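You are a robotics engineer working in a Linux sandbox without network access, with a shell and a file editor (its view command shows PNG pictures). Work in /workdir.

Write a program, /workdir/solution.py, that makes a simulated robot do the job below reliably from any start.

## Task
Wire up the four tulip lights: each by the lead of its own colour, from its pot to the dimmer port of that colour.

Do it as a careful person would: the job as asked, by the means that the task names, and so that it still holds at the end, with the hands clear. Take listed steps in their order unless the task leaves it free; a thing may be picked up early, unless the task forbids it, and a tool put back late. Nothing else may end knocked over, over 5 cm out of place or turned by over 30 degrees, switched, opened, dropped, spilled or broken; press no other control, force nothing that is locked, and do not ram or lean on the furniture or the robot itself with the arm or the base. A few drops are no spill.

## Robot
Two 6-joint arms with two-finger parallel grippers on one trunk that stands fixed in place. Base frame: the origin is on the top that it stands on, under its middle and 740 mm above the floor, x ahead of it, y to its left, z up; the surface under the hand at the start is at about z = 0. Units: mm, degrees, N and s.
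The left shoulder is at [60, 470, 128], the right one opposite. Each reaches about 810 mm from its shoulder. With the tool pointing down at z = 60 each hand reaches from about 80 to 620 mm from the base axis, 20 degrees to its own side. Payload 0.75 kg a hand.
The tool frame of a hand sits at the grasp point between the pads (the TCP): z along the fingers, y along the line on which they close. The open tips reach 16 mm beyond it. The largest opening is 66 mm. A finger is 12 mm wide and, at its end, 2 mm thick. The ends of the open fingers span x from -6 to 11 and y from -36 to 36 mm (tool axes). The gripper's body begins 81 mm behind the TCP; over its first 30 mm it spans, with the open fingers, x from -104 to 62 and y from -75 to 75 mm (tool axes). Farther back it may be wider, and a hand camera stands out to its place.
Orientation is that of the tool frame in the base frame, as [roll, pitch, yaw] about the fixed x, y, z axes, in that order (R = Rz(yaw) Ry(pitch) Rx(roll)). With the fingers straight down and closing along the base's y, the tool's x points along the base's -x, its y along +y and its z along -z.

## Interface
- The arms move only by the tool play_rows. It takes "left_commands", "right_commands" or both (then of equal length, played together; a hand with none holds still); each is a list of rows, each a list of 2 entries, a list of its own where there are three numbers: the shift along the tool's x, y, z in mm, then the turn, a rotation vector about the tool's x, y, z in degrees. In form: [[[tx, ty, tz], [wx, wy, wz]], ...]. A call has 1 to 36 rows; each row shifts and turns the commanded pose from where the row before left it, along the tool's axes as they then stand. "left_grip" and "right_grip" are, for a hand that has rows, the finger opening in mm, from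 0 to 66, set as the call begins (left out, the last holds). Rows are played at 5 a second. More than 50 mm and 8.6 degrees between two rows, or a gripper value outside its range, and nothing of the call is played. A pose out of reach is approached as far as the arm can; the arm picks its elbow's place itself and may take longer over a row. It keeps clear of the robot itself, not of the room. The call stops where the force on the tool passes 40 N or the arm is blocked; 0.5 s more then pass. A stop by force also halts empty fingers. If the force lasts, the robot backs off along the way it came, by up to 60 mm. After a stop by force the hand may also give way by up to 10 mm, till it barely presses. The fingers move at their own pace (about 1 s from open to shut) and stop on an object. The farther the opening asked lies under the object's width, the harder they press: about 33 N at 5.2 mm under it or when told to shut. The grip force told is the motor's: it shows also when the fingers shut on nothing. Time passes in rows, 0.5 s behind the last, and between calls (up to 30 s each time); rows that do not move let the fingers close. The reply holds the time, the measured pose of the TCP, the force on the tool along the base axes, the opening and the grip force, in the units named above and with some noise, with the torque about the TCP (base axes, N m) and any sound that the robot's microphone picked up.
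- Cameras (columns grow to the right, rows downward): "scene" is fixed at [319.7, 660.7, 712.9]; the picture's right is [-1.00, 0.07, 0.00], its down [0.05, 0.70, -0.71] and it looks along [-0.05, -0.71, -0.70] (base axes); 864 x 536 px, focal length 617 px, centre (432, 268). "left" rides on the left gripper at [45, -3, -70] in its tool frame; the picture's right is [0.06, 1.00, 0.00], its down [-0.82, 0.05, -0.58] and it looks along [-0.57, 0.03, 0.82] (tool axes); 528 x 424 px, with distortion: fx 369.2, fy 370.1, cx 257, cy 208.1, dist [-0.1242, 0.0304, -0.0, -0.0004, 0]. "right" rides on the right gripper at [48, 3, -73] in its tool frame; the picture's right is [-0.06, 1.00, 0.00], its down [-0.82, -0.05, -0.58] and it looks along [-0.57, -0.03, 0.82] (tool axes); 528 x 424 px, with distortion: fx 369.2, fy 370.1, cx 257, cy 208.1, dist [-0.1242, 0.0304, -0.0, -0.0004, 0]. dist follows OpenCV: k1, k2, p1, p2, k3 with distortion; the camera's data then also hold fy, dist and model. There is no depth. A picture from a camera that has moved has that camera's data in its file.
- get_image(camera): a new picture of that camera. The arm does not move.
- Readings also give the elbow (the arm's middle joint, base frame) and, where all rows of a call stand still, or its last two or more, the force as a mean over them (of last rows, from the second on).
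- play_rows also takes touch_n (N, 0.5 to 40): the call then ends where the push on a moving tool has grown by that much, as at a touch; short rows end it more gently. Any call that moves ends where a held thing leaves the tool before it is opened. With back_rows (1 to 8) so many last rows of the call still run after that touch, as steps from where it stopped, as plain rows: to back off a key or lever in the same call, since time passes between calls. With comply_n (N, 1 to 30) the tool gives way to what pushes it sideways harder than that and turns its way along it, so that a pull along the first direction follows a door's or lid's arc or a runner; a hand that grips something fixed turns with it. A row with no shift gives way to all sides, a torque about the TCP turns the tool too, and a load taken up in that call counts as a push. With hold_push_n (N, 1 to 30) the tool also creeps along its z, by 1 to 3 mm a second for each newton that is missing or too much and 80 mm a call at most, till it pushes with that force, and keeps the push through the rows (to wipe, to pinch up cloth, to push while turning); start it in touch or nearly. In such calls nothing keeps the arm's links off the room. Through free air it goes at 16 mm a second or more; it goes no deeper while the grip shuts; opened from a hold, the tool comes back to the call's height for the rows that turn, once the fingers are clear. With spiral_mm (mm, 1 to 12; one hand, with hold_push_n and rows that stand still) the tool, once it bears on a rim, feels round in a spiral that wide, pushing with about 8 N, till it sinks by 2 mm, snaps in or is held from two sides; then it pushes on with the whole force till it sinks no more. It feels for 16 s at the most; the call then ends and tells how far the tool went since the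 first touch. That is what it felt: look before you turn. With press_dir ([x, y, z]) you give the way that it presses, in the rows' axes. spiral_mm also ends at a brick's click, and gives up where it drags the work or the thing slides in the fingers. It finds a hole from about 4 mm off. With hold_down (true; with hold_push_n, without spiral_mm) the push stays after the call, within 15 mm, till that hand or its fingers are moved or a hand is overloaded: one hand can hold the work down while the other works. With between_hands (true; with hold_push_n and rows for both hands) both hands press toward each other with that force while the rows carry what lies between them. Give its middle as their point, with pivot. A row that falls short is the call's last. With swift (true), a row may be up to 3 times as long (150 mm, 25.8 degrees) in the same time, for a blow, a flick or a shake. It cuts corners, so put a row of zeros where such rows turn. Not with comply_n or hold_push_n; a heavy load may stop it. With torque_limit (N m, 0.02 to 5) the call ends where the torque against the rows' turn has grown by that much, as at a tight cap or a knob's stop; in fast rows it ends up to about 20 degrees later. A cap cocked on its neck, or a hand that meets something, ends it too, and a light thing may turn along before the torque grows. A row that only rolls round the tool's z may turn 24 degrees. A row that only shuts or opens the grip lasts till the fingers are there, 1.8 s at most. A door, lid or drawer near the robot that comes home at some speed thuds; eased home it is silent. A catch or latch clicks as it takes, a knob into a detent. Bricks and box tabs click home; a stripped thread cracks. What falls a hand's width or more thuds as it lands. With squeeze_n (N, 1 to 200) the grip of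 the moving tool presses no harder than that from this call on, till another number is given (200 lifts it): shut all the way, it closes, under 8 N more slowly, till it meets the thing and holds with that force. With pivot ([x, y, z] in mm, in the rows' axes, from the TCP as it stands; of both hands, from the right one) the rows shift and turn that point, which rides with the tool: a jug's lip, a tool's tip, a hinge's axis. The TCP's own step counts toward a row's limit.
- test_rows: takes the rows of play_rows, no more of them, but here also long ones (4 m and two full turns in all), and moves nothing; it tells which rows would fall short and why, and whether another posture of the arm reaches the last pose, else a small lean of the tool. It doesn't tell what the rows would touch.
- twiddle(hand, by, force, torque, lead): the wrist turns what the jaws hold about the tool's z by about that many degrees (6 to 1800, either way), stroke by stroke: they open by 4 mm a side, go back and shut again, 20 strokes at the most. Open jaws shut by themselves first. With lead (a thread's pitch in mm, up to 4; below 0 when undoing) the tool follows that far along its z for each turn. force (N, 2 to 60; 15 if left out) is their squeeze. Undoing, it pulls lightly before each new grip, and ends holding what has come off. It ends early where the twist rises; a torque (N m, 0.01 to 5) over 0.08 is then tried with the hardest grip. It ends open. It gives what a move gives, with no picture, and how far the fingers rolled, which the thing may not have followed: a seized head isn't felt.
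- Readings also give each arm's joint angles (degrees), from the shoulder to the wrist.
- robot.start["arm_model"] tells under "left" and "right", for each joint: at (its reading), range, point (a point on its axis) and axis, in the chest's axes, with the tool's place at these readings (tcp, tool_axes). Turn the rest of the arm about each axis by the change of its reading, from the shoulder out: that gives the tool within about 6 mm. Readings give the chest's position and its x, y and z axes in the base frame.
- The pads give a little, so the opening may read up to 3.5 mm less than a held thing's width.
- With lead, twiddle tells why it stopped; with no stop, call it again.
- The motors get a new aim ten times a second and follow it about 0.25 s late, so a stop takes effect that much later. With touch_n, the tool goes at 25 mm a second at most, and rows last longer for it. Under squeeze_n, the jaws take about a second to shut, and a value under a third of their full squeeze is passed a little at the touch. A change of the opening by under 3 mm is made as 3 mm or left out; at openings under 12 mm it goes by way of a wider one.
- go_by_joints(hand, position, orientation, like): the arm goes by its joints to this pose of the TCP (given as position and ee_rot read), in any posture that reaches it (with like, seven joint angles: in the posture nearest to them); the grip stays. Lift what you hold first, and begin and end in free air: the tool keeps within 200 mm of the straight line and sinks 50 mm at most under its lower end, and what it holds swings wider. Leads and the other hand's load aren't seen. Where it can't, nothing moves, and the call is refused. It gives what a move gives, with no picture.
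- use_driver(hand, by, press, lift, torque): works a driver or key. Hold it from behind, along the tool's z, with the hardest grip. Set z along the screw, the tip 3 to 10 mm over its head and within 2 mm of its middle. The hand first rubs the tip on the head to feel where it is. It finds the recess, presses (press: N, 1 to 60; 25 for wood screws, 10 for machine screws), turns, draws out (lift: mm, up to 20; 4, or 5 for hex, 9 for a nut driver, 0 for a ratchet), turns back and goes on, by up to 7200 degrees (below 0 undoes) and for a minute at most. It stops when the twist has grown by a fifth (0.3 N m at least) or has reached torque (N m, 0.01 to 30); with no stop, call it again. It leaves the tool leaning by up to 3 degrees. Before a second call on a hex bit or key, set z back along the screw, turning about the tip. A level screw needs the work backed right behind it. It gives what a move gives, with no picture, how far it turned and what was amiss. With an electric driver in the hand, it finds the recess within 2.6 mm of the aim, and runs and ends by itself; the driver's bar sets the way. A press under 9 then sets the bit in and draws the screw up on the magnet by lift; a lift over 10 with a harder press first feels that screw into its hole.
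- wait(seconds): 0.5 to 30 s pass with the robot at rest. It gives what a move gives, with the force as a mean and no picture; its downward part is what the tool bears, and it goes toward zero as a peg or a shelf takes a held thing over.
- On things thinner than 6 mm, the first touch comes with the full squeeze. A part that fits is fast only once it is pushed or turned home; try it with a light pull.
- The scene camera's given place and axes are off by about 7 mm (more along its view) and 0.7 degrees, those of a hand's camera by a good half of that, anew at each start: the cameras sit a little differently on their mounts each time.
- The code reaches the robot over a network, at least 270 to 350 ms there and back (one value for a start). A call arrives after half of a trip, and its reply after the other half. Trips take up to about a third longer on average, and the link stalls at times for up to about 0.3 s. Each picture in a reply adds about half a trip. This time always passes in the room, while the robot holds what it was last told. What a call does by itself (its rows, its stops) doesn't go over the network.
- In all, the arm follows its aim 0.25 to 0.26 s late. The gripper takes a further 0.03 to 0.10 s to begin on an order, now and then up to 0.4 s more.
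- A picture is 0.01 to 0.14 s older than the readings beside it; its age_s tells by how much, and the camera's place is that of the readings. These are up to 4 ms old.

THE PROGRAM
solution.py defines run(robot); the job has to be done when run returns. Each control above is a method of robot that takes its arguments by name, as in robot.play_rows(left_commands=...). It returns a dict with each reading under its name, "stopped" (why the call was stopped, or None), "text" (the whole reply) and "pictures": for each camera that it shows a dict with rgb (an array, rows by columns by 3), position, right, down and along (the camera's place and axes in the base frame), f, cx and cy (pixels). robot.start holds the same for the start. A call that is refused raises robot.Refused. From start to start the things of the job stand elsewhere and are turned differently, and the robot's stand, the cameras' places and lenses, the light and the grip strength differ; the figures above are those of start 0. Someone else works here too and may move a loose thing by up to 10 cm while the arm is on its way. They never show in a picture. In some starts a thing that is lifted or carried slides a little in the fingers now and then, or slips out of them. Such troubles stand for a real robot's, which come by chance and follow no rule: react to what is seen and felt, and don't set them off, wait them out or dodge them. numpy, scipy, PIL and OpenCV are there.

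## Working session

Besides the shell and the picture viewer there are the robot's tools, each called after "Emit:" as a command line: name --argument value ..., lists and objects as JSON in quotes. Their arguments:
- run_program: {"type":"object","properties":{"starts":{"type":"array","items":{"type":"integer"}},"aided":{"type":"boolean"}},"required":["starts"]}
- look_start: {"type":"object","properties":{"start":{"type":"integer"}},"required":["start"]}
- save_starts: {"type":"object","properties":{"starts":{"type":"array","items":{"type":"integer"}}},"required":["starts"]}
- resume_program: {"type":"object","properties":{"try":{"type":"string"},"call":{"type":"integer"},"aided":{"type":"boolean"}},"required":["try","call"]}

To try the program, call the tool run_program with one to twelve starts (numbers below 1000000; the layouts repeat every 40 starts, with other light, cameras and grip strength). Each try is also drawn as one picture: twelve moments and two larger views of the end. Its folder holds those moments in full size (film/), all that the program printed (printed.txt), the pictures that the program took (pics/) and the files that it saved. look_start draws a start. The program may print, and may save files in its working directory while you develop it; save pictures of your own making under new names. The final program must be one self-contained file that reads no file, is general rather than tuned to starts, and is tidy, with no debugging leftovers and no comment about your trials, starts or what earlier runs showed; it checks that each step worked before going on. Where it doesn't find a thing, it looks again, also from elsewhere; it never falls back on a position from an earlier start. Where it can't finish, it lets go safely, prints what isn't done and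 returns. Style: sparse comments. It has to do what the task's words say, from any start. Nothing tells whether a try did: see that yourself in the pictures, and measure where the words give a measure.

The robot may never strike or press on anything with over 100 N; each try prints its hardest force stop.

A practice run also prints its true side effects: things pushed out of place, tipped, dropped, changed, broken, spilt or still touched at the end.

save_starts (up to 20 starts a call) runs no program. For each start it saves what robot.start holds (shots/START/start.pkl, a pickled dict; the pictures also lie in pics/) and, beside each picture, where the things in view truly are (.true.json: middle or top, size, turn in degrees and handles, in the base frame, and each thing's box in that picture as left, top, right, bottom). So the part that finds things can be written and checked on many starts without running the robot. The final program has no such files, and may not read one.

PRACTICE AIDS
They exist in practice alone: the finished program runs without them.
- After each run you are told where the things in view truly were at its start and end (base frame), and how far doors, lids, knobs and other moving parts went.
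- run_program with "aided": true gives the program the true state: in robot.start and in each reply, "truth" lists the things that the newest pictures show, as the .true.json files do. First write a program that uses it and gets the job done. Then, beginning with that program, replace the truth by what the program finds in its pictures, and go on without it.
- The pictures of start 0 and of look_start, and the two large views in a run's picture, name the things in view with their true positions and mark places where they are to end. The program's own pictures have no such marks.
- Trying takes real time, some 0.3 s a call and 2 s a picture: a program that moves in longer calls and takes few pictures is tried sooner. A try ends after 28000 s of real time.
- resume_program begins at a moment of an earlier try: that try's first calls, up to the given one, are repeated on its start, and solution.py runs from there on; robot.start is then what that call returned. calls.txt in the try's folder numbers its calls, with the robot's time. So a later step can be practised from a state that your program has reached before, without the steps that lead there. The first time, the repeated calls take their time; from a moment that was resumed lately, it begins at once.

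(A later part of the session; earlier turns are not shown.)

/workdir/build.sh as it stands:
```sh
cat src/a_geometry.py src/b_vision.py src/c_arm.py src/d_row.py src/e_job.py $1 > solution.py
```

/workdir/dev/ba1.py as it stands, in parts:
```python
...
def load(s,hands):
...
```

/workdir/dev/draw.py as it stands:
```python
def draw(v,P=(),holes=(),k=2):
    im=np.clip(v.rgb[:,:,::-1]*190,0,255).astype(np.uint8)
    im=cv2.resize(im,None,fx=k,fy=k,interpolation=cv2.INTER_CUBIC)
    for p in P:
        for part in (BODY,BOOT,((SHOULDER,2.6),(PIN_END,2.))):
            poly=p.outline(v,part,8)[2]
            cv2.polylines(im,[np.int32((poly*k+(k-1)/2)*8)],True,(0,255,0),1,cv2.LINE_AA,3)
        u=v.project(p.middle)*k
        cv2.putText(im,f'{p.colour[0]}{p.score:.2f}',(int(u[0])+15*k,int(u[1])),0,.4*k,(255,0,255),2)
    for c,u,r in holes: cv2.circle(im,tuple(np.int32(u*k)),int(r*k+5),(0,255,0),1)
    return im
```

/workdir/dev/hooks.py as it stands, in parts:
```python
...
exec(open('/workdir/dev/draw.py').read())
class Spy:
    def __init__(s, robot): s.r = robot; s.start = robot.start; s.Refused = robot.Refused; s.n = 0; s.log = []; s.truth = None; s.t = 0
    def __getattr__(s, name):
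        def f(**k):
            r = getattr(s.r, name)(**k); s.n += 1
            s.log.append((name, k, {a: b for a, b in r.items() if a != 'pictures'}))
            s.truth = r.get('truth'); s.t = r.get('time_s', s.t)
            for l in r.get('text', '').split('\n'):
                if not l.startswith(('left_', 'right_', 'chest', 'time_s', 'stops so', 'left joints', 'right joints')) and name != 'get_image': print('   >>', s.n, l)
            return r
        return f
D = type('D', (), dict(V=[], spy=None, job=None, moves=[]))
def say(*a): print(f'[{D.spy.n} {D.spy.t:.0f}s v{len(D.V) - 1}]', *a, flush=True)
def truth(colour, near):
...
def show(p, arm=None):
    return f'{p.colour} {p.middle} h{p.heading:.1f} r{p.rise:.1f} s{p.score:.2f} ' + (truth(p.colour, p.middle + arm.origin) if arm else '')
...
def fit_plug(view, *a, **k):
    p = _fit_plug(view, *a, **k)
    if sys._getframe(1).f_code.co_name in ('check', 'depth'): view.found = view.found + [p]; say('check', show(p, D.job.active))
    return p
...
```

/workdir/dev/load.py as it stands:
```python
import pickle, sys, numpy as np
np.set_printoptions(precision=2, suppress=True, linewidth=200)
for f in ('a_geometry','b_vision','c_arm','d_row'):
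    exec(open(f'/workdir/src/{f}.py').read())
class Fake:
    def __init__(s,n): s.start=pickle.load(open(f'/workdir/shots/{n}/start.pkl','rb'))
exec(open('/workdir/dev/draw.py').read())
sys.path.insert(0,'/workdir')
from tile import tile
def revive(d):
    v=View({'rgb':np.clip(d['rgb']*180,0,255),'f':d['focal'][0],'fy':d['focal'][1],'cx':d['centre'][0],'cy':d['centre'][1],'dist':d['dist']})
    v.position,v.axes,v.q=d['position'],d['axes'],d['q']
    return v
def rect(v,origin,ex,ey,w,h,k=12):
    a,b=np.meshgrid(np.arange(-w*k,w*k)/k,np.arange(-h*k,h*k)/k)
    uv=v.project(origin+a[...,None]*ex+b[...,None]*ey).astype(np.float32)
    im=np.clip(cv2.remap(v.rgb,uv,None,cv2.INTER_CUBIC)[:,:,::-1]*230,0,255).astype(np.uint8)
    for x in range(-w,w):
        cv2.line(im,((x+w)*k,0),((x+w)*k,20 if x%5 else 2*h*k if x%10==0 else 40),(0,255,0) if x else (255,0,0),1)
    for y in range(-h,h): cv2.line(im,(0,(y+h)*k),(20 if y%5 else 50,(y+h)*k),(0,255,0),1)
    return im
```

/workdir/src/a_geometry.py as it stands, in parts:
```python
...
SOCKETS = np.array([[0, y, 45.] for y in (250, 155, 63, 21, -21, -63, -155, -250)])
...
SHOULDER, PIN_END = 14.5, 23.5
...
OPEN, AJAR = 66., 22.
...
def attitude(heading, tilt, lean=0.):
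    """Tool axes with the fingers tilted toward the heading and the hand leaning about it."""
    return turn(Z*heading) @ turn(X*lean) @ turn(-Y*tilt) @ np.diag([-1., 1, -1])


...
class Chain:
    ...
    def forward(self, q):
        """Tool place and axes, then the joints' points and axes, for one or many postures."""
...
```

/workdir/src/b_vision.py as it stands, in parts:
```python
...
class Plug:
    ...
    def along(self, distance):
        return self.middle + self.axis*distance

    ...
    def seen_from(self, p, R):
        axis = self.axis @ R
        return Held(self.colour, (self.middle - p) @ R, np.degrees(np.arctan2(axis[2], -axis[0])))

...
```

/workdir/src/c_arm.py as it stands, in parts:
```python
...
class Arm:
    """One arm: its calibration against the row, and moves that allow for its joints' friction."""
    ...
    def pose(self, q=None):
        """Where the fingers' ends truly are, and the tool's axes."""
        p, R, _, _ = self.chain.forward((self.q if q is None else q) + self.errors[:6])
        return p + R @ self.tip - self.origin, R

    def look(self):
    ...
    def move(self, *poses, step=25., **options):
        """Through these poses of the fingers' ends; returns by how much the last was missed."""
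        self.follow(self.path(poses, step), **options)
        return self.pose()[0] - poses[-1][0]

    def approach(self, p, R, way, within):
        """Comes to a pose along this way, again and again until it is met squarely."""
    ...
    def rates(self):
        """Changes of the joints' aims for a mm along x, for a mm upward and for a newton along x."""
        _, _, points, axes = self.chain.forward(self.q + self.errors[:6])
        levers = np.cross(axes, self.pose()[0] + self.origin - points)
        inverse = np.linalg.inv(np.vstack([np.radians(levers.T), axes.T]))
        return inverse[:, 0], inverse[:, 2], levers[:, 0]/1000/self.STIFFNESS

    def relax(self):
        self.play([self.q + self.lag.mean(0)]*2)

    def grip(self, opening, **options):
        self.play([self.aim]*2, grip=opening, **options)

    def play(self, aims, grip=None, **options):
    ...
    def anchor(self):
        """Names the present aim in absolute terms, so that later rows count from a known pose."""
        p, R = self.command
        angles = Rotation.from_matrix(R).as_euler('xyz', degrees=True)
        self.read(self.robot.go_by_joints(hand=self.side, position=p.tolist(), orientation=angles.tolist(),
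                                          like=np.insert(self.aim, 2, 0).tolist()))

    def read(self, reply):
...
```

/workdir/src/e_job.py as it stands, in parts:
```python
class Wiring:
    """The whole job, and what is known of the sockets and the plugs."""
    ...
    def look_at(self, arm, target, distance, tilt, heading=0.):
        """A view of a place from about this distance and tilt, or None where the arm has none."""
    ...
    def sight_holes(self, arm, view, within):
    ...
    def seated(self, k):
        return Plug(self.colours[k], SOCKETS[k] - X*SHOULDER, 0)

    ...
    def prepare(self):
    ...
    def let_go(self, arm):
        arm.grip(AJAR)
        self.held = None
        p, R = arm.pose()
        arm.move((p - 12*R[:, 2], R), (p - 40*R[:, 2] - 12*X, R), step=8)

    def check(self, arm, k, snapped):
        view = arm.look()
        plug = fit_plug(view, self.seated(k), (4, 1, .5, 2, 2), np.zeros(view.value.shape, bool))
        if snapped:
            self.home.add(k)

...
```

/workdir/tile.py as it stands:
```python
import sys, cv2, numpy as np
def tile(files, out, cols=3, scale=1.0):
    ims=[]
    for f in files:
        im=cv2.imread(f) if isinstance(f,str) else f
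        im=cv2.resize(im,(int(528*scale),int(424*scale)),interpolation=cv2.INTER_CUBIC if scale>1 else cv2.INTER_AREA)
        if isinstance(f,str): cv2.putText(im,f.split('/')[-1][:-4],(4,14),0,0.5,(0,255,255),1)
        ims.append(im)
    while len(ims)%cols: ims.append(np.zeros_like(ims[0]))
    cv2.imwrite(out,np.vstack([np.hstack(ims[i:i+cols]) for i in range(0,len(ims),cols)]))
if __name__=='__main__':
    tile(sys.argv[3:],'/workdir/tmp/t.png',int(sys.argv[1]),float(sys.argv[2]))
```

```bash
cd /workdir; sed -n '25,400p' runs/013_start1/printed.txt | cut -c1-200
```

```text
[31 54s v11] colours {0: 'red', 1: 'white', 2: 'yellow', 3: 'red', 4: 'blue', 5: 'white', 6: 'yellow', 7: 'blue'} [[0.7, 0.0, 0.0, 0.0], [0.0, 0.0, 0.0, 1.0], [0.0, 4.0, 0.0, 0.0], [5.0, 0.0, 0.0, 0.0
[31 54s v11] === connect white [-37.26  84.33   7.06] h-8.2 r-0.2 s0.94  -> 1
[34 65s v12]   holes 3:[-0.1  0.2] 2:[-0.   0.2]
[34 65s v12]   plugs w[-37.  84.]-8 0.88
[34 65s v12] examined white [-37.04  84.46   6.95] h-8.2 r0.2 s0.88 T[-1.71 -0.19  2.09] h-8 r0 z[0.0, 14.0]
[34 65s v12] pick left (30, 6)
[37 72s v12]   approach 0.46
[40 75s v13]   held [ 4.36  0.04 -7.64] 30.6 gap 12.5 | white [-37.83  84.11   7.67] h-8.1 r-0.6 s0.89 T[-0.92 -0.84  1.37] h-8 r0 z[0.0, 14.0]
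[41 77s v13] lean (np.float64(0.0), np.int64(0))
[44 81s v14]   holes 1:[-0.5 -0.4]
[44 81s v14]   held [ 4.26  0.06 -7.47] 30.4 gap 12.5 | white [-42.68 153.71  42.78] h0.0 r0.0 s0.85 T[-0.99 -0.53  1.19] h0 r0 z[35.0, 50.0]
[45 83s v14]   approach 0.40
[46 85s v14]   push adv 0.0 F 0.0 lift 0.0 at [-16.84 154.74  40.83] [-8.67  8.78  1.46]
[47 86s v14]   push adv 1.8 F 0.0 lift 0.0 at [-15.35 154.7   40.82] [-11.51  11.41   2.97]
[48 88s v14]   push adv 3.3 F 0.0 lift 0.0 at [-14.15 154.7   40.62] [-12.81  13.44   4.26]
[49 89s v14]   push adv 4.5 F 0.0 lift 0.0 at [-13.77 154.61  40.61] [-13.96  14.02   4.49]
[50 91s v14]   push adv 4.9 F 3.0 lift 0.0 at [-12.92 154.86  40.97] [-17.36  14.74   4.01]
[51 92s v14]   push adv 5.7 F 6.0 lift 0.0 at [-12.06 154.91  41.04] [-19.44  13.98   3.58]
[52 92s v15]   held [ 4.38  0.07 -7.67] 30.5 gap 12.5 | white [-19.36 154.7   45.28] h0.2 r-0.4 s0.92 T[-1.31 -0.52  1.7 ] h0 r0 z[38.0, 52.0]
[53 94s v15]   push adv 6.6 F 9.0 lift -0.2 at [-10.83 154.72  41.15] [-22.23  13.69   4.39]
[54 95s v15]   push adv 7.8 F 9.0 lift -0.2 at [-10.71 154.71  41.06] [-20.44   7.77   8.36]
[55 95s v16]   held [ 4.43  0.07 -7.75] 30.5 gap 12.5 | white [-18.47 154.57  45.37] h1.0 r-0.3 s0.91 T[-1.2  -0.39  1.6 ] h1 r0 z[37.0, 52.0]
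[56 97s v16]   push adv 7.9 F 12.0 lift -0.3 at [-10.32 154.82  41.06] [-24.17   9.25   6.62]
[57 97s v17]   held [ 4.41  0.07 -7.71] 30.4 gap 12.5 | white [-18.   154.52  45.28] h0.6 r-0.1 s0.93 T[-0.67 -0.34  1.7 ] h1 r0 z[37.0, 52.0]
[58 100s v17]   push adv 8.3 F 15.0 lift -0.4 at [ -8.45 155.16  41.14] [-24.2    8.89   4.88]
   >> 59 heard: snap
[59 101s v17]   push adv 10.2 F 15.0 lift -0.4 at [ -6.64 154.73  40.95] [-24.76  10.63   3.53]
[60 102s v17]   push adv 12.0 F 15.0 lift -0.4 at [ -6.15 154.77  40.84] [-28.13  11.27   5.54]
[61 104s v17] pushed True
[64 107s v18] check white [-13.65 155.03  45.19] h0.3 r0.1 s0.92 T[-1.02 -0.85  1.78] h0 r0 z[37.0, 52.0]
[64 107s v18] === connect white [-47.66  13.56   7.09] h-8.5 r-0.0 s0.96  -> 5
[66 110s v19]   holes 3:[0.2 0. ] 2:[0.2 0.1] 4:[0.3 0.1] 5:[0.2 0.1]
[66 110s v19]   plugs w[-47.  14.]-13 0.87
[66 110s v19] examined white [-47.04  13.51   6.95] h-13.3 r0.1 s0.87 T[-1.45 -0.47  2.19] h-13 r0 z[0.0, 14.0]
[66 110s v19] pick left (30, 6)
[68 116s v19]   approach 0.43
[71 119s v20]   held [ 3.82  0.07 -7.2 ] 30.6 gap 12.5 | white [-47.77  14.55   7.6 ] h-13.8 r-0.6 s0.91 T[-0.72 -1.5   1.54] h-14 r0 z[0.0, 14.0]
[72 121s v20] lean (np.float64(0.0), np.int64(0))
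[75 125s v21]   held [ 3.77  0.08 -7.11] 30.6 gap 12.5 | white [-43.19 -64.18  44.61] h-0.2 r0.0 s0.86 T[-1.3  -0.78  1.53] h0 r0 z[37.0, 52.0]
[81 139s v21]   approach 0.09
[82 140s v21]   push adv 0.0 F 0.0 lift 0.0 at [-16.59 -62.59  40.87] [-9.05 20.02 -0.75]
[83 142s v21]   push adv 1.2 F 0.0 lift 0.0 at [-15.68 -63.08  41.07] [-10.42  22.21  -0.45]
[84 143s v21]   push adv 2.1 F 3.0 lift 0.0 at [-14.99 -62.8   41.07] [-8.6  11.49  1.54]
[85 145s v21]   push adv 2.8 F 6.0 lift 0.0 at [-14.49 -62.68  41.06] [-11.72  12.53   0.81]
[86 145s v22]   held [ 3.92  0.09 -7.36] 30.8 gap 12.5 | white [-21.66 -63.28  45.59] h0.1 r-0.3 s0.94 T[-0.83 -0.68  1.55] h0 r0 z[38.0, 52.0]
[87 147s v22]   push adv 3.3 F 9.0 lift -0.2 at [-13.8  -62.93  40.86] [-10.3    2.86   1.86]
[88 147s v23]   held [ 3.88  0.09 -7.29] 30.7 gap 12.5 | white [-20.59 -62.92  45.26] h0.2 r-0.2 s0.92 T[-0.9  -1.03  1.88] h0 r0 z[38.0, 52.0]
[89 149s v23]   push adv 4.0 F 12.0 lift -0.3 at [-12.3  -62.95  41.06] [-10.42  -3.3    4.7 ]
[90 150s v23]   push adv 5.5 F 12.0 lift -0.3 at [-12.2  -62.95  41.06] [-15.29   4.37   3.88]
[91 150s v24]   held [ 3.91  0.09 -7.36] 30.7 gap 12.5 | white [-19.5  -62.99  45.29] h0.1 r-0.1 s0.93 T[-0.99 -0.97  1.85] h0 r0 z[38.0, 52.0]
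[92 152s v24]   push adv 5.6 F 15.0 lift -0.3 at [-11.82 -62.95  41.13] [-25.9   24.37  -0.84]
[93 152s v25]   held [ 3.92  0.09 -7.38] 30.7 gap 12.5 | white [-18.95 -62.92  45.5 ] h0.1 r-0.4 s0.93 T[-1.54 -1.03  1.64] h0 r0 z[38.0, 52.0]
[94 154s v25]   push adv 6.0 F 16.5 lift -0.5 at [-11.74 -62.93  41.21] [-23.5   13.46   1.68]
[95 154s v26]   held [ 3.92  0.09 -7.38] 30.7 gap 12.5 | white [-18.46 -63.21  45.58] h0.3 r-0.4 s0.92 T[-1.03 -0.75  1.56] h0 r0 z[38.0, 52.0]
[96 156s v26]   push adv 6.1 F 19.5 lift -0.7 at [-10.84 -63.15  41.11] [-23.97   9.71   2.5 ]
[97 156s v27]   held [ 3.92  0.08 -7.38] 30.7 gap 12.5 | white [-18.07 -63.19  45.38] h0.3 r-0.4 s0.91 T[-1.42 -0.77  1.76] h0 r0 z[38.0, 52.0]
[98 158s v27]   push adv 7.0 F 22.5 lift -0.9 at [-10.64 -63.15  41.11] [-28.94  15.74   1.73]
[99 158s v28]   held [ 3.93  0.1  -7.37] 30.7 gap 12.5 | white [-17.76 -63.15  45.38] h0.4 r-0.4 s0.91 T[-1.73 -0.81  1.75] h0 r0 z[38.0, 52.0]
[100 160s v28]   push adv 7.2 F 24.0 lift -1.1 at [-10.44 -63.15  41.11] [-26.54   6.53   3.62]
[101 160s v29]   held [ 3.93  0.1  -7.37] 30.7 gap 12.5 | white [-17.55 -63.23  45.4 ] h0.4 r-0.4 s0.91 T[-0.94 -0.73  1.74] h0 r0 z[38.0, 52.0]
   >> 102 stopped in row 3 (left hand): the force on the tool passed its limit at 40 N (the readings are from after the stop); the commanded pose is now the measured one
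[102 162s v29] push STOPPED stopped in row 3 (left hand): the force on the tool passed its limit at 40 N (the readings are from after the stop); the commanded pose is now the measured one
[102 162s v29] connect STOPPED stopped in row 3 (left hand): the force on the tool passed its limit at 40 N (the readings are from after the stop); the commanded pose is now the measured one
failed stopped in row 3 (left hand): the force on the tool passed its limit at 40 N (the readings are from after the stop); the commanded pose is now the measured one
[104 166s v29] === connect yellow [ -57.68 -137.18    6.78] h15.7 r-1.0 s0.94  -> 6
[107 175s v30]   holes 4:[ 0.3 -0.3] 6:[ 0.6 -0.5]
[107 175s v30]   plugs b[ -89. -214.]6 0.94 | y[ -58. -137.]17 0.90
[107 175s v30] examined yellow [ -57.58 -136.69    6.79] h16.9 r-0.1 s0.90 T[-2.87  0.16 -0.13] h17 r0 z[0.0, 14.0]
[107 175s v30] pick right (30, 6)
[111 184s v30]   approach 0.78
[114 187s v31]   held [ 3.26 -0.08 -6.38] 30.6 gap 12.5 | yellow [ -58.3  -136.47    7.18] h17.5 r-0.4 s0.86 T[-2.15 -0.05 -0.52] h17 r0 z[0.0, 14.0]
[115 190s v31] lean (np.float64(0.0), np.int64(0))
[118 194s v32]   holes 6:[-0.3 -0. ]
[118 194s v32]   held [ 3.09 -0.11 -6.23] 30.1 gap 12.5 | yellow [ -44.23 -153.24   44.38] h0.6 r0.4 s0.91 T[-2.25  0.69 -0.68] h1 r0 z[37.0, 52.0]
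[121 201s v32]   approach 0.31
[122 202s v32]   push adv 0.0 F 0.0 lift 0.0 at [ -18.6  -153.69   41.57] [-7.15 -9.35  1.41]
[123 204s v32]   push adv 1.4 F 0.0 lift 0.0 at [ -17.4  -153.3    41.57] [ -7.6  -10.29   0.95]
[124 205s v32]   push adv 2.6 F 0.0 lift 0.0 at [ -16.44 -154.74   40.84] [ -8.71 -11.15   2.32]
[125 206s v32]   push adv 3.6 F 3.0 lift 0.0 at [ -15.75 -154.58   41.03] [-12.1  -12.59   1.07]
[126 208s v32]   push adv 4.2 F 6.0 lift 0.0 at [ -14.76 -154.82   41.02] [-12.83  -9.45   2.1 ]
[127 208s v33]   held [ 3.14 -0.08 -6.33] 30.1 gap 12.5 | yellow [ -20.55 -154.73   45.22] h-0.3 r-0.2 s0.91 T[-1.93  0.17 -0.52] h0 r0 z[38.0, 52.0]
[128 210s v33]   push adv 5.2 F 9.0 lift -0.1 at [ -13.67 -154.53   41.12] [-15.39  -8.27   2.52]
[129 211s v33]   push adv 6.3 F 9.0 lift -0.1 at [ -13.39 -154.54   41.1 ] [-18.61 -11.55   2.4 ]
[130 211s v34]   held [ 3.13 -0.09 -6.29] 30.1 gap 12.5 | yellow [ -18.95 -154.74   45.46] h-0.2 r-0.4 s0.90 T[-2.53  0.19 -0.76] h0 r0 z[38.0, 52.0]
[131 213s v34]   push adv 6.6 F 12.0 lift -0.3 at [ -12.81 -154.64   40.99] [-22.11 -15.16   1.46]
[132 213s v35]   held [ 3.07 -0.1  -6.18] 29.9 gap 12.5 | yellow [ -18.27 -154.83   45.15] h-0.4 r-0.3 s0.90 T[-3.21  0.28 -0.45] h0 r0 z[38.0, 52.0]
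[133 215s v35]   push adv 7.2 F 15.0 lift -0.4 at [ -12.29 -154.54   41.  ] [-22.6  -11.22   3.17]
[134 215s v36]   held [ 3.15 -0.1  -6.32] 30.1 gap 12.5 | yellow [ -17.98 -154.76   45.29] h-0.5 r-0.4 s0.89 T[-2.5   0.21 -0.59] h-1 r0 z[38.0, 52.0]
[135 217s v36]   push adv 7.7 F 18.0 lift -0.6 at [ -11.68 -154.58   41.2 ] [-26.71 -11.46   2.41]
[136 217s v37]   held [ 3.2  -0.09 -6.39] 30.1 gap 12.5 | yellow [ -17.65 -154.59   45.43] h-0.3 r-0.4 s0.89 T[-2.83  0.04 -0.73] h0 r0 z[38.0, 52.0]
   >> 137 heard: snap
[137 219s v37]   push adv 8.3 F 21.0 lift -0.8 at [  -8.06 -154.54   40.81] [-21.4   -4.83   1.93]
[138 221s v37]   push adv 11.9 F 21.0 lift -0.8 at [  -7.47 -154.54   40.9 ] [-29.95 -13.81   0.73]
[139 222s v37] pushed True
[142 226s v38] check yellow [ -13.21 -154.78   44.99] h-0.1 r-0.1 s0.91 T[-2.27  0.23 -0.29] h0 r0 z[38.0, 52.0]
[142 226s v38] === connect yellow [-78.34 -68.03   6.88] h16.6 r-1.2 s0.91  -> 2
[145 236s v39]   holes 3:[ 0.  -0.3] 2:[ 0.1 -0.1] 4:[-0.  -0.3]
[145 236s v39]   plugs y[-78. -67.]17 0.91
[145 236s v39] examined yellow [-78.06 -67.42   6.87] h17.0 r-0.2 s0.91 T[-2.55 -1.71  2.29] h17 r0 z[0.0, 14.0]
[145 236s v39] pick left (30, 6)
[149 245s v39]   approach 0.63
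[152 248s v40]   held [ 3.98  0.11 -6.83] 30.6 gap 12.5 | yellow [-78.16 -68.06   7.1 ] h16.9 r-0.4 s0.92 T[-1.45 -1.07  2.06] h17 r0 z[0.0, 14.0]
[153 251s v40] lean (np.float64(0.0), np.int64(0))
[156 255s v41]   holes 2:[-0.4 -0.2]
[156 255s v41]   held [ 3.95  0.08 -6.89] 30.3 gap 12.5 | yellow [-43.85  60.07  47.  ] h0.2 r0.1 s0.92 T[-1.66 -1.28  2.22] h0 r0 z[39.0, 54.0]
[157 258s v41]   approach 0.28
[158 259s v41]   push adv 0.0 F 0.0 lift 0.0 at [-18.22  62.87  41.03] [-7.86 11.63  1.32]
[159 260s v41]   push adv 1.7 F 0.0 lift 0.0 at [-16.75  62.04  41.31] [-7.97 11.77  0.86]
[160 262s v41]   push adv 3.2 F 0.0 lift 0.0 at [-15.65  62.9   40.9 ] [-10.57  14.34   2.86]
[161 263s v41]   push adv 4.3 F 0.0 lift 0.0 at [-15.47  62.81  40.99] [-12.25  16.99   1.5 ]
[162 265s v41]   push adv 4.4 F 3.0 lift 0.0 at [-13.46  62.95  41.09] [-12.01  13.95   0.2 ]
[163 266s v41]   push adv 6.5 F 3.0 lift 0.0 at [-12.99  63.05  40.77] [-14.15  15.19   1.78]
[164 268s v41]   push adv 6.9 F 6.0 lift 0.0 at [-11.91  63.06  41.25] [-15.61  12.28   1.96]
[165 269s v41]   push adv 8.0 F 6.0 lift 0.0 at [-11.53  63.05  41.24] [-15.63  12.7    1.75]
[166 269s v42]   held [ 4.07  0.08 -7.1 ] 30.2 gap 12.5 | yellow [-18.33  62.85  45.26] h0.4 r-0.4 s0.91 T[-1.18 -1.06  1.96] h0 r0 z[38.0, 52.0]
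[167 271s v42]   push adv 8.4 F 9.0 lift -0.2 at [-10.52  62.71  41.05] [-15.98   9.22   3.15]
[168 272s v42]   push adv 9.4 F 9.0 lift -0.2 at [-10.21  62.72  41.05] [-16.87  10.66   3.16]
[169 272s v43]   held [ 4.06  0.08 -7.04] 30.1 gap 12.5 | yellow [-16.39  62.71  45.05] h0.7 r-0.1 s0.91 T[-1.12 -0.92  2.17] h1 r0 z[37.0, 52.0]
   >> 170 heard: snap
[170 275s v43]   push adv 9.7 F 12.0 lift -0.2 at [-6.57 63.17 41.08] [-17.72  11.24  -0.07]
[171 276s v43]   push adv 13.4 F 12.0 lift -0.2 at [-6.24 63.16 41.13] [-25.73  19.12   2.16]
[172 277s v43] pushed True
[175 281s v44] check yellow [-13.01  62.93  45.04] h0.2 r-0.4 s0.87 T[-1.5  -1.14  2.18] h0 r0 z[38.0, 52.0]
[175 281s v44] === connect red [-91.44 266.88   6.89] h-5.4 r-1.0 s0.94  -> 0
[177 285s v45]   holes 0:[-0.4 -0.1]
[177 285s v45]   plugs r[-91. 267.]-5 0.90
[177 285s v45] examined red [-90.87 266.91   6.82] h-5.4 r-0.3 s0.90 T[-1.8  -1.16  2.36] h-5 r0 z[0.0, 14.0]
[177 285s v45] pick left (30, 6)
[179 290s v45]   approach 0.41
[182 293s v46]   held [ 4.94  0.03 -6.78] 30.8 gap 12.5 | red [-91.67 266.28   7.34] h-5.2 r-0.6 s0.91 T[-1.   -1.53  1.84] h-5 r0 z[0.0, 14.0]
[183 296s v46] lean (np.float64(0.0), np.int64(0))
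[186 299s v47]   holes 0:[-0.4  0.4]
[186 299s v47]   held [ 4.86  0.04 -6.78] 30.5 gap 12.5 | red [-43.94 248.73  44.31] h0.2 r-0.2 s0.90 T[-1.69 -0.99  2.05] h0 r0 z[37.0, 51.0]
[188 304s v47]   approach 0.42
[189 306s v47]   push adv 0.0 F 0.0 lift 0.0 at [-16.2  250.36  40.82] [-9.71  5.98  1.29]
[190 307s v47]   push adv 2.6 F 0.0 lift 0.0 at [-14.21 249.75  41.61] [-11.53   8.07   1.96]
[191 309s v47]   push adv 4.6 F 0.0 lift 0.0 at [-13.41 249.85  41.8 ] [-13.7    6.71   3.95]
[192 310s v47]   push adv 5.4 F 3.0 lift 0.0 at [-12.57 249.89  41.77] [-16.54   9.47   1.7 ]
[193 312s v47]   push adv 6.2 F 6.0 lift 0.0 at [-11.55 249.68  41.68] [-17.8    7.1    3.46]
[194 313s v47]   push adv 7.3 F 6.0 lift 0.0 at [-11.24 249.69  41.68] [-20.6    8.59   3.97]
[195 313s v48]   held [ 4.83  0.09 -6.71] 30.3 gap 12.5 | red [-18.66 249.44  45.02] h0.7 r0.1 s0.89 T[-1.96 -0.7   2.35] h1 r0 z[38.0, 52.0]
[196 315s v48]   push adv 7.6 F 9.0 lift 0.0 at [-10.66 249.84  41.77] [-24.3    7.98   3.6 ]
[197 315s v49]   held [ 4.85  0.09 -6.73] 30.3 gap 12.5 | red [-18.28 249.62  45.26] h0.4 r-0.1 s0.89 T[-1.35 -0.88  2.1 ] h0 r0 z[38.0, 52.0]
[198 317s v49]   push adv 8.1 F 12.0 lift 0.0 at [ -9.98 249.78  41.66] [-24.73   5.72   6.19]
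[199 317s v50]   held [ 4.84  0.08 -6.73] 30.3 gap 12.5 | red [-17.38 249.61  44.88] h0.6 r-0.0 s0.88 T[-1.24 -0.87  2.48] h0 r0 z[38.0, 52.0]
[200 319s v50]   push adv 8.8 F 15.0 lift -0.0 at [ -7.97 249.86  41.86] [-28.19   7.39   4.16]
   >> 201 heard: snap
[201 321s v50]   push adv 10.8 F 15.0 lift -0.0 at [ -5.87 250.06  41.86] [-28.15   7.09   3.82]
[202 322s v50]   push adv 12.9 F 15.0 lift -0.0 at [ -5.71 250.1   41.83] [-33.55   8.32   7.71]
[203 324s v50] pushed True
[206 328s v51] check red [-13.07 249.9   45.02] h0.1 r-0.2 s0.92 T[-1.56 -1.16  2.34] h0 r0 z[38.0, 52.0]
[206 328s v51] === connect red [-98.32 195.36   6.89] h-5.9 r-1.1 s0.93  -> 3
[208 331s v52]   plugs r[-97. 194.]-2 0.90
[208 331s v52] examined red [-97.38 194.11   6.86] h-1.7 r-0.2 s0.90 T[-2.25 -1.37  2.51] h-2 r0 z[0.0, 14.0]
[208 331s v52] pick left (30, 6)
[210 336s v52]   approach 0.86
[213 339s v53]   held [ 4.44  0.03 -7.22] 30.6 gap 12.5 | red [-98.46 194.35   7.29] h-1.2 r-0.4 s0.87 T[-1.17 -1.61  2.08] h-1 r0 z[0.0, 14.0]
[214 341s v53] lean (np.float64(0.0), np.int64(0))
[217 346s v54]   holes 3:[0.2 0.2]
[217 346s v54]   held [ 4.39  0.07 -7.22] 30.3 gap 12.5 | red [-43.74  19.3   44.55] h0.6 r0.2 s0.94 T[-1.94 -1.54  1.81] h1 r0 z[37.0, 52.0]
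[218 348s v54]   approach 0.43
[219 350s v54]   push adv 0.0 F 0.0 lift 0.0 at [-16.39  21.28  40.81] [-6.87 11.86  1.  ]
[220 351s v54]   push adv 2.4 F 0.0 lift 0.0 at [-14.91  20.88  41.09] [-8.79 14.19  1.24]
[221 353s v54]   push adv 3.9 F 0.0 lift 0.0 at [-13.95  20.84  41.17] [-10.61  17.02   0.81]
[222 354s v54]   push adv 4.9 F 3.0 lift 0.0 at [-12.56  20.69  41.15] [-10.73  12.42   2.36]
[223 356s v54]   push adv 6.2 F 3.0 lift 0.0 at [-12.26  20.67  41.15] [-12.07  13.11   2.87]
[224 357s v54]   push adv 6.5 F 6.0 lift 0.0 at [-10.71  20.87  41.32] [-15.34  15.8    1.65]
[225 358s v54]   push adv 8.1 F 6.0 lift 0.0 at [-10.5   20.89  41.32] [-14.75  13.49   2.93]
[226 358s v55]   held [ 4.5   0.11 -7.43] 30.4 gap 12.5 | red [-18.07  20.51  45.12] h0.5 r-0.5 s0.93 T[-1.6  -0.76  2.24] h0 r0 z[38.0, 52.0]
[227 360s v55]   push adv 8.3 F 9.0 lift -0.2 at [-10.    21.01  41.32] [-18.08  13.81   2.78]
[228 360s v56]   held [ 4.51  0.1  -7.47] 30.5 gap 12.5 | red [-17.58  20.87  45.26] h0.2 r-0.5 s0.91 T[-1.1  -1.11  2.1 ] h0 r0 z[38.0, 52.0]
[229 362s v56]   push adv 8.8 F 12.0 lift -0.5 at [-7.49 20.78 41.24] [-14.84   7.76   1.84]
   >> 230 heard: snap
[230 364s v56]   push adv 11.3 F 12.0 lift -0.5 at [-5.68 21.03 41.14] [-21.57  17.34   1.25]
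[231 365s v56]   push adv 13.1 F 12.0 lift -0.5 at [-5.69 21.08 41.13] [-25.39  20.87   2.33]
[232 367s v56] pushed True
[235 370s v57] check red [-13.1  21.   45.1] h0.3 r-0.3 s0.81 T[-1.58 -1.24  2.26] h0 r0 z[38.0, 52.0]
[235 370s v57] === connect blue [ -82.19 -285.09    6.89] h6.1 r-1.2 s0.94  -> 7
[236 375s v57] travel STOPPED no clear way
[236 375s v57] examine STOPPED no clear way
[236 375s v57] connect STOPPED no clear way
failed no clear way
[236 375s v57] === connect blue [ -89.46 -214.32    6.94] h6.0 r-0.1 s0.94  -> 7
[238 379s v58]   holes 4:[-0.6  1. ] 7:[-0.1 -0.3]
[238 379s v58]   plugs b[ -89. -214.]6 0.88
[238 379s v58] examined blue [ -88.96 -214.14    6.79] h5.9 r-0.1 s0.88 T[-2.81  0.58 -0.84] h6 r0 z[0.0, 14.0]
[238 379s v58] pick right (30, 6)
[240 384s v58]   approach 0.76
[243 387s v59]   held [ 4.48 -0.12 -7.61] 30.4 gap 12.6 | blue [ -89.53 -215.78    7.39] h5.9 r-0.5 s0.83 T[-1.24  0.21 -1.44] h6 r0 z[-1.0, 15.0]
[244 390s v59] lean (np.float64(0.0), np.int64(0))
[247 393s v60]   holes 7:[-0.2 -0.3]
[247 393s v60]   held [ 4.36 -0.12 -7.5 ] 30.1 gap 12.6 | blue [ -43.33 -250.65   44.47] h0.4 r0.4 s0.88 T[-1.42  0.1  -1.58] h0 r1 z[36.0, 52.0]
[249 398s v60]   approach 0.27
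[250 399s v60]   push adv 0.0 F 0.0 lift 0.0 at [ -16.39 -249.95   41.3 ] [-8.64 -7.73  0.75]
[251 400s v60]   push adv 1.1 F 0.0 lift 0.0 at [ -15.59 -250.16   41.29] [-8.41 -7.1   1.12]
[252 402s v60]   push adv 1.9 F 3.0 lift 0.0 at [ -14.06 -249.87   40.65] [-10.36  -7.32   0.57]
[253 403s v60]   push adv 3.4 F 3.0 lift 0.0 at [ -12.88 -249.67   40.53] [-12.23 -10.38  -1.09]
[254 405s v60]   push adv 4.6 F 3.0 lift 0.0 at [ -12.49 -249.67   40.63] [-11.97  -8.35  -0.15]
[255 406s v60]   push adv 5.0 F 6.0 lift 0.0 at [ -11.36 -249.88   40.54] [-14.01  -8.25   0.98]
[256 408s v60]   push adv 6.1 F 6.0 lift 0.0 at [ -10.86 -249.78   40.34] [-15.08  -7.95   3.3 ]
[257 408s v61]   held [ 4.47 -0.09 -7.72] 30.3 gap 12.6 | blue [ -18.19 -249.92   45.24] h0.3 r-0.4 s0.87 T[-1.56  0.37 -1.35] h0 r0 z[38.0, 53.0]
[258 410s v61]   push adv 6.6 F 9.0 lift -0.2 at [  -8.26 -249.79   40.43] [-17.64  -9.92  -0.45]
   >> 259 heard: snap
[259 411s v61]   push adv 9.2 F 9.0 lift -0.2 at [  -6.99 -249.74   40.42] [-17.39  -7.83  -0.09]
[260 413s v61]   push adv 10.5 F 9.0 lift -0.2 at [  -5.98 -249.91   40.62] [-18.96  -8.55   3.  ]
[261 414s v61] pushed True
[264 418s v62] check blue [ -13.21 -249.6    45.12] h-0.2 r-0.1 s0.92 T[-1.54  0.06 -1.24] h0 r0 z[38.0, 53.0]
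[265 422s v62] END home [0, 1, 2, 3, 6, 7] real 491s cpu 12s
```

View /workdir/runs/013_start1/film.png

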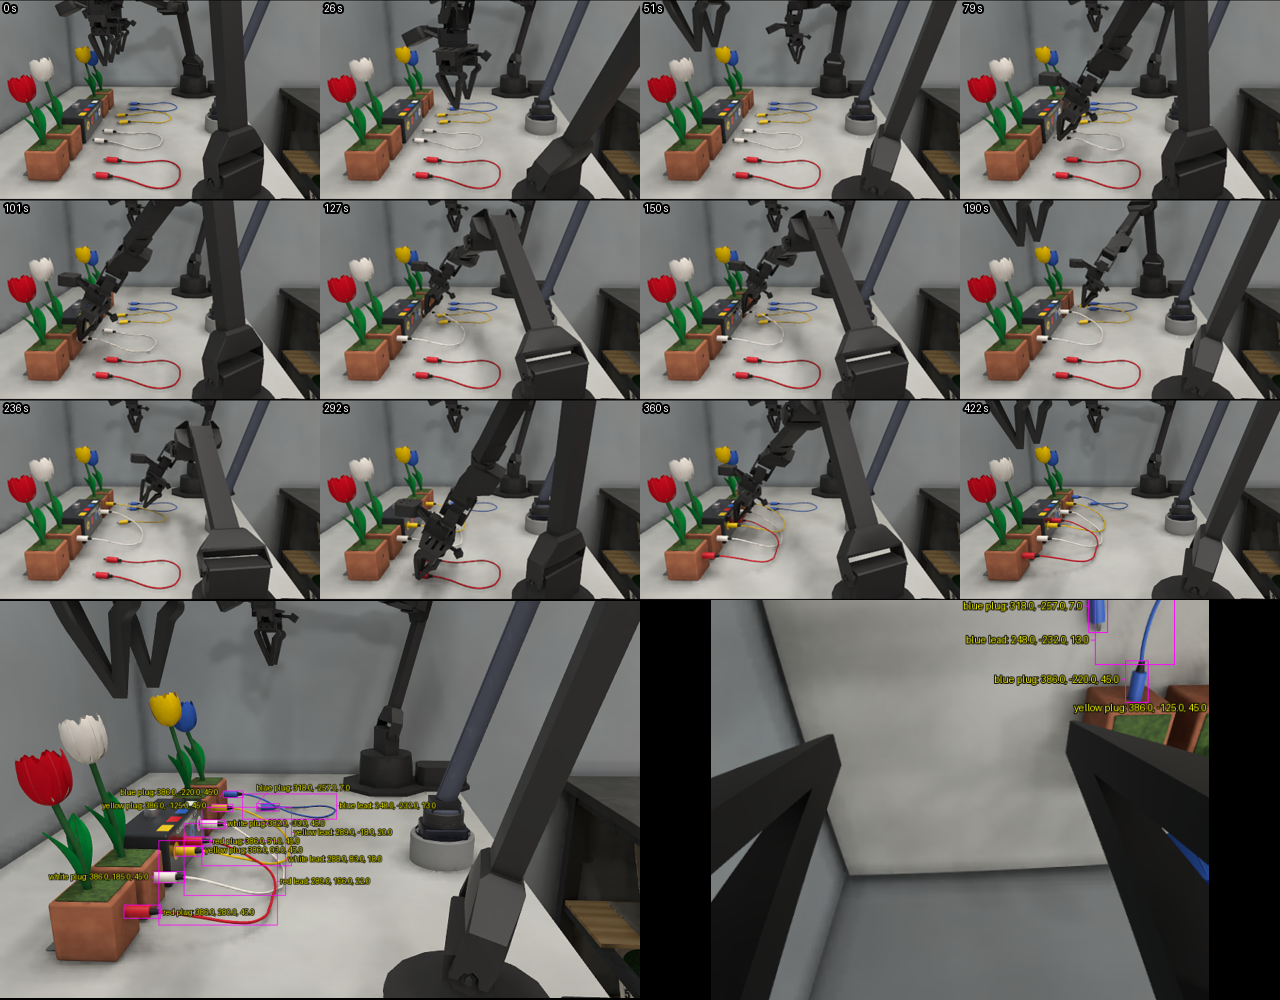

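```bash
cd /workdir; cat > tmp/a.py <<'E'
exec(open('/workdir/dev/load.py').read())
V,log,moves,fingers=pickle.load(open('runs/013_start1/views.pkl','rb'))
F=Fake(1); A={s:Arm(F,s) for s in ('left','right')}
K=Arm.STIFFNESS
for side,who,n,aims,q,force,rising in moves:
    if 79<=n<=102 or 157<=n<=165:
        a=A[side]; p,R,pts,ax=a.chain.forward(q)
        J=np.vstack([np.cross(ax,p-pts).T/1000,ax.T])
        r=log[n-1][2]
        tq=np.array(r.get(side+'_mean torque',r[side+'_torque']))
        tau=-J.T@np.r_[force,tq]
        d=aims[-1]-q
        print(n,who,'d',d,'tau',tau,'pred',-np.linalg.solve(J.T,K*d)[:3].round(1),'F',force.round(1),r[side+'_ft_force'])
print(log[99][2].keys()); print(log[101][2]['text'])
E
python3 tmp/a.py
```

```text
79 follow d [-0.13 -0.21 -1.21 -0.09  0.51 -0.21] tau [ 1.86 -2.1  -5.95 -0.57 -4.39 -0.02] pred [-22.3  52.8 -15.8] F [-10.   22.2  -1.1] [-10.0, 22.2, -1.1]
80 follow d [-0.16 -0.31 -1.04 -0.13  0.41 -0.14] tau [ 1.68 -2.1  -5.88 -0.57 -4.32  0.02] pred [-18.2  42.2 -13.7] F [-10.   21.7  -1.1] [-10.0, 21.7, -1.1]
81 follow d [-0.01 -0.51 -0.63 -0.25  0.14 -0.02] tau [ 1.57 -2.1  -5.99 -0.6  -4.41  0.06] pred [-7.5 18.1 -8.6] F [-10.5  22.1  -1. ] [-10.5, 22.1, -1.0]
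82 push d [-0.02 -0.43 -0.76 -0.22  0.12 -0.16] tau [ 1.76 -1.85 -5.38 -0.45 -4.06  0.01] pred [-11.2  25.3  -9.4] F [-9.  20.  -0.8] [-8.3, 19.1, -1.6]
83 push d [-0.08 -0.51 -0.58 -0.23 -0.   -0.15] tau [ 1.73 -1.76 -5.78 -0.51 -4.42  0.02] pred [-7.2 14.7 -7.2] F [-10.4  22.2  -0.4] [-9.7, 22.2, -1.2]
84 push d [-0.57 -0.37 -0.94 -0.55  0.18 -0.04] tau [-0.72  0.06 -2.69 -0.73 -2.34 -0.01] pred [-17.4  33.1 -10.8] F [-8.6 11.5  1.5] [-9.8, 15.4, 0.2]
85 push d [-1.09 -0.35 -1.07 -0.85  0.16  0.11] tau [-1.9  -0.72 -3.66 -1.06 -2.9   0.08] pred [-21.8  36.6 -11.2] F [-11.7  12.5   0.8] [-12.6, 14.3, 0.7]
87 push d [-1.57 -0.37 -1.15 -1.2   0.26 -0.04] tau [-4.11  0.27 -1.35 -1.31 -1.31  0.05] pred [-26.   39.9 -12.7] F [-10.3   2.9   1.9] [-8.7, -2.0, 2.5]
89 push d [-1.98 -0.38 -1.16 -1.56  0.31  0.08] tau [-6.04  2.36  0.94 -1.52 -0.1  -0.08] pred [-27.9  39.7 -12.9] F [-10.4  -3.3   4.7] [-11.6, -3.8, 5.3]
90 push d [-2.11 -0.24 -1.42 -1.52  0.35 -0.11] tau [-6.1   1.36 -1.36 -1.83 -1.65 -0.02] pred [-35.1  53.2 -15.1] F [-15.3   4.4   3.9] [-15.0, 5.3, 3.1]
92 push d [-2.56 -0.52 -0.9  -2.06 -0.19  0.34] tau [-5.18 -2.66 -7.93 -2.79 -5.66  0.02] pred [-22.5  17.3  -6.2] F [-25.9  24.4  -0.8] [-26.4, 24.1, -0.2]
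94 push d [-2.82 -0.55 -0.81 -2.33 -0.37  0.16] tau [-7.36 -0.79 -4.89 -2.81 -3.84  0.07] pred [-21.5  10.   -4. ] F [-23.5  13.5   1.7] [-22.9, 11.7, 1.1]
96 push d [-3.24 -0.66 -0.68 -2.69 -0.4   0.2 ] tau [-8.99  0.39 -3.37 -3.01 -2.61  0.03] pred [-19.8   0.9  -2.8] F [-24.    9.7   2.5] [-29.0, 19.9, -0.4]
98 push d [-3.81 -0.6  -0.85 -2.99 -0.45  0.12] tau [-9.36 -0.82 -5.64 -3.92 -4.25 -0.09] pred [-26.1   6.8  -3.5] F [-28.9  15.7   1.7] [-29.1, 17.2, 1.3]
100 push d [-4.06 -0.6  -0.85 -3.15 -0.49  0.14] tau [-11.02   0.8   -2.96  -3.85  -2.55  -0.12] pred [-27.2   5.7  -3. ] F [-26.5   6.5   3.6] [-26.4, 6.2, 3.0]
157 follow d [-0.18  1.17 -0.91  0.29  0.15 -0.37] tau [ 0.83 -0.66 -4.72 -0.6  -3.05  0.02] pred [-21.8  34.1   0.3] F [-8.7 12.4  1.5] [-8.7, 12.4, 1.5]
158 push d [-0.16  1.12 -0.9   0.31  0.19 -0.38] tau [ 0.86 -0.62 -4.38 -0.54 -2.79  0.04] pred [-21.4  33.6  -0.3] F [-7.9 11.6  1.3] [-7.5, 12.3, 0.8]
159 push d [-0.17  1.11 -0.79  0.1   0.22 -0.29] tau [ 0.74 -0.58 -4.3  -0.56 -2.52  0.03] pred [-19.6  31.    0.6] F [-8.  11.8  0.9] [-8.4, 12.6, 0.6]
160 push d [-0.17  1.11 -0.83  0.04  0.04 -0.45] tau [ 0.63  0.24 -4.71 -0.69 -2.99 -0.04] pred [-20.6  30.5   1.8] F [-10.6  14.3   2.9] [-10.5, 13.5, 2.6]
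161 push d [-0.25  1.17 -0.87 -0.09 -0.03 -0.6 ] tau [ 0.79 -0.48 -5.98 -0.91 -3.43 -0.06] pred [-22.4  31.1   2.5] F [-12.2  17.    1.5] [-11.7, 17.6, 1.9]
162 push d [-0.43  0.98 -0.67 -0.43 -0.13 -0.07] tau [-0.05 -1.21 -5.79 -1.06 -3.12  0.05] pred [-17.9  23.    4.9] F [-12.   14.    0.2] [-10.9, 13.8, 0.5]
163 push d [-0.56  1.08 -0.87 -0.49 -0.13 -0.35] tau [-0.42 -0.61 -6.01 -1.16 -3.43  0.05] pred [-22.7  27.8   4.1] F [-14.2  15.2   1.8] [-14.1, 16.4, 2.5]
164 push d [-0.81  1.07 -0.86 -0.99 -0.13  0.13] tau [-1.73 -0.68 -5.68 -1.41 -3.27  0.05] pred [-22.3  26.2   6. ] F [-15.6  12.3   2. ] [-15.5, 12.3, 1.9]
165 push d [-0.84  1.14 -0.94 -1.12 -0.12  0.1 ] tau [-1.68 -0.6  -5.66 -1.45 -3.12  0.02] pred [-24.   28.6   6. ] F [-15.6  12.7   1.8] [-15.6, 12.8, 1.3]
dict_keys(['stopped', 'text', 'time_s', 'left_position', 'left_ee_rot', 'left_ft_force', 'left_mean force', 'left_torque', 'left_finger_gap', 'left_grasp_force', 'left_joint angles', 'left_elbow', 'right_position', 'right_ee_rot', 'right_ft_force', 'right_mean force', 'right_torque', 'right_finger_gap', 'right_grasp_force', 'right_joint angles', 'right_elbow', "left joints allow a turn about the tool's z of", 'chest position', 'chest axes', 'truth'])
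time_s: 162.3
left_position: [384.8, -28.7, 54.1]
left_ee_rot: [179.7, 28.4, -179.8]
left_ft_force: [0.6, -1.0, -0.7]
left_mean force: [-33.35, 18.46, -0.01]
left_torque: [-0.24, 0.1, -0.11]
left_finger_gap: 12.5
left_grasp_force: 32.6
left_joint angles: [65.3, 45.9, 0.0, 56.4, -28.0, 67.9, 74.0]
left_elbow: [166.9, 236.0, 294.0]
right_position: [323.3, -398.1, 307.1]
right_ee_rot: [178.7, -0.5, -179.5]
right_ft_force: [-0.6, 0.5, -0.2]
right_mean force: [-0.08, -0.02, 0.54]
right_torque: [-0.03, 0.02, -0.01]
right_finger_gap: 66.0
right_grasp_force: 0.1
right_joint angles: [14.2, -14.5, 0.0, 90.4, 1.4, 104.3, 14.1]
right_elbow: [43.0, -473.9, 433.1]
left joints allow a turn about the tool's z of: [250.0, -100.0]
chest position: [0.2, -0.1, 128.0]
chest axes: [[1.0, 0.0, 0.0], [0.0, 1.0, 0.0], [0.0, 0.0, 1.0]]
stops so far: 1, the hardest at 40 N
stopped in row 3 (left hand): the force on the tool passed its limit at 40 N (the readings are from after the stop); the commanded pose is now the measured one
```

```bash
cd /workdir; python3 - <<'E'
import re
s=open('dev/hooks.py').read()
s=s.replace("""print('   >>', s.n, l)""","""print('   >>', s.n, l, file=LOG)""")
s=s.replace("def say(*a): print(f'[{D.spy.n} {D.spy.t:.0f}s v{len(D.V) - 1}]', *a, flush=True)","def say(*a): print(f'[{D.spy.n} {D.spy.t:.0f}s v{len(D.V) - 1}]', *a, flush=True, file=LOG)")
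s=s.replace("class Spy:","LOG = open('log.txt', 'w') if 'runs' in os.getcwd() or not os.getcwd().endswith('workdir') else sys.stdout\nclass Spy:")
open('dev/hooks.py','w').write(s)
E
cat > dev/x1.py <<'E'

def _run(robot):
    now = robot.start
    robot.start = pickle.load(open('/workdir/shots/1/start.pkl', 'rb'))
    job = Wiring(robot)
    for arm in job.arms:
        arm.read({**now, 'stopped': None}); arm.aim = arm.q; arm.command = arm.chain.forward(arm.q)[:2]
        arm.anchor()
    job.arms[0].grip(OPEN)
    job.prepare()
    job.filled = {1, 5}
    arm = job.arms[1]; k = 5
    view = job.look_at(arm, SOCKETS[k] - 20*X, 150, 30)
    job.sight_holes(arm, view, 4)
    plug = fit_plug(view, job.seated(k), (5, 1, .5, 2, 2), np.zeros(view.value.shape, bool)); view.found = [plug]
    say(show(plug, arm))
    R = attitude(0, 30)
    p = plug.along(-SHOULDER - 6.5) - 3*Z
    arm.move((p - 30*R[:, 2], R), step=12, grip=16)
    arm.approach(p + 14*Z - 3*X, R, -14*Z, .7)
    arm.move((p - 3*X, R), (p, R), step=4)
    v = arm.look(); v.found = [fit_plug(v, plug, (3, 3, 3, 3, 8), np.zeros(view.value.shape, bool))]; say(show(v.found[0], arm), arm.pose()[0])
    arm.grip(0)
    say('gap', arm.gap, arm.force)
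    v = arm.look(); v.found = [fit_plug(v, plug, (3, 3, 3, 3, 8), np.zeros(view.value.shape, bool))]; say(show(v.found[0], arm), arm.pose()[0])
    start, aim, (along, up, give) = arm.pose()[0][0], arm.aim, arm.rates()
    arm.heard = ''
    advance = 0
    for force in (0, 0, 5, 10, 14, 18, 21, 24, 27, 29, 31, 33):
        arm.play([aim + along*(advance + 1.5) + give*force]*3)
        advance = max(advance, arm.pose()[0][0] - start)
        v = arm.look(); q = fit_plug(v, plug, (3, 3, 3, 3, 8), np.zeros(view.value.shape, bool)); v.found = [q]
        say(force, arm.pose()[0], arm.force, arm.gap, show(q, arm), q.seen_from(*arm.pose()).middle)
        if 'snap' in arm.heard: break
    arm.relax()
    job.let_go(arm)
    job.check(arm, k, True)
E
cat dev/hooks.py dev/x1.py > tmp/extra.py; sh build.sh tmp/extra.py
```

```text
(no output)
```

Emit:
resume_program --try "013_start1" --call 104 --aided true

```text
start 1: the program crashed; ended at 291 s after 58 calls; force stops 1, the hardest at 40 N; side effects: none; picture: runs/014_start1/film.png
truly, at the start (base frame, mm): red lead middle [196.0, 272.0, 3.0]; red plug middle [308.0, 297.0, 7.0], turned -95.0 degrees; red plug middle [301.0, 225.0, 7.0], turned -95.0 degrees; white lead middle [249.0, 95.0, 3.0]; white plug middle [362.0, 115.0, 7.0], turned -98.0 degrees; white plug middle [351.0, 44.0, 7.0], turned -98.0 degrees; yellow lead middle [227.0, -104.0, 3.0]; yellow plug middle [320.0, -38.0, 7.0], turned -73.0 degrees; yellow plug middle [341.0, -107.0, 7.0], turned -73.0 degrees; blue lead middle [205.0, -231.0, 3.0]; blue plug middle [309.0, -184.0, 7.0], turned -84.0 degrees; blue plug middle [317.0, -255.0, 7.0], turned -84.0 degrees
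truly, at the end (base frame, mm): red lead middle [196.0, 272.0, 3.0]; red plug middle [308.0, 297.0, 7.0], turned -95.0 degrees; red plug middle [301.0, 225.0, 7.0], turned -95.0 degrees; white lead middle [287.0, 77.0, 20.0]; white plug middle [386.0, 185.0, 45.0], turned -90.0 degrees; white plug middle [382.0, -33.0, 45.0], turned -90.0 degrees; yellow lead middle [227.0, -104.0, 3.0]; yellow plug middle [320.0, -38.0, 7.0], turned -73.0 degrees; yellow plug middle [341.0, -107.0, 7.0], turned -73.0 degrees; blue lead middle [205.0, -231.0, 3.0]; blue plug middle [309.0, -184.0, 7.0], turned -84.0 degrees; blue plug middle [317.0, -255.0, 7.0], turned -84.0 degrees
Traceback (most recent call last):
  File "solution.py", line 1134, in run
    try: _run(D.spy)
         ~~~~^^^^^^^
  File "solution.py", line 1148, in _run
    job.prepare()
    ~~~~~~~~~~~^^
  File "solution.py", line 1073, in new
    try: r = old(self, *a, **k)
             ~~~^^^^^^^^^^^^^^^
  File "solution.py", line 839, in prepare
    raise Stopped('the colours of the flowers and the ports are not clear')
<run_path>.Stopped: the colours of the flowers and the ports are not clear
```

```bash
cd /workdir; sed -i 's/    job.prepare()/    job.votes[5, 3] = 1; job.prepare()/' dev/x1.py; cat dev/hooks.py dev/x1.py > tmp/extra.py; sh build.sh tmp/extra.py
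```

```text
(no output)
```

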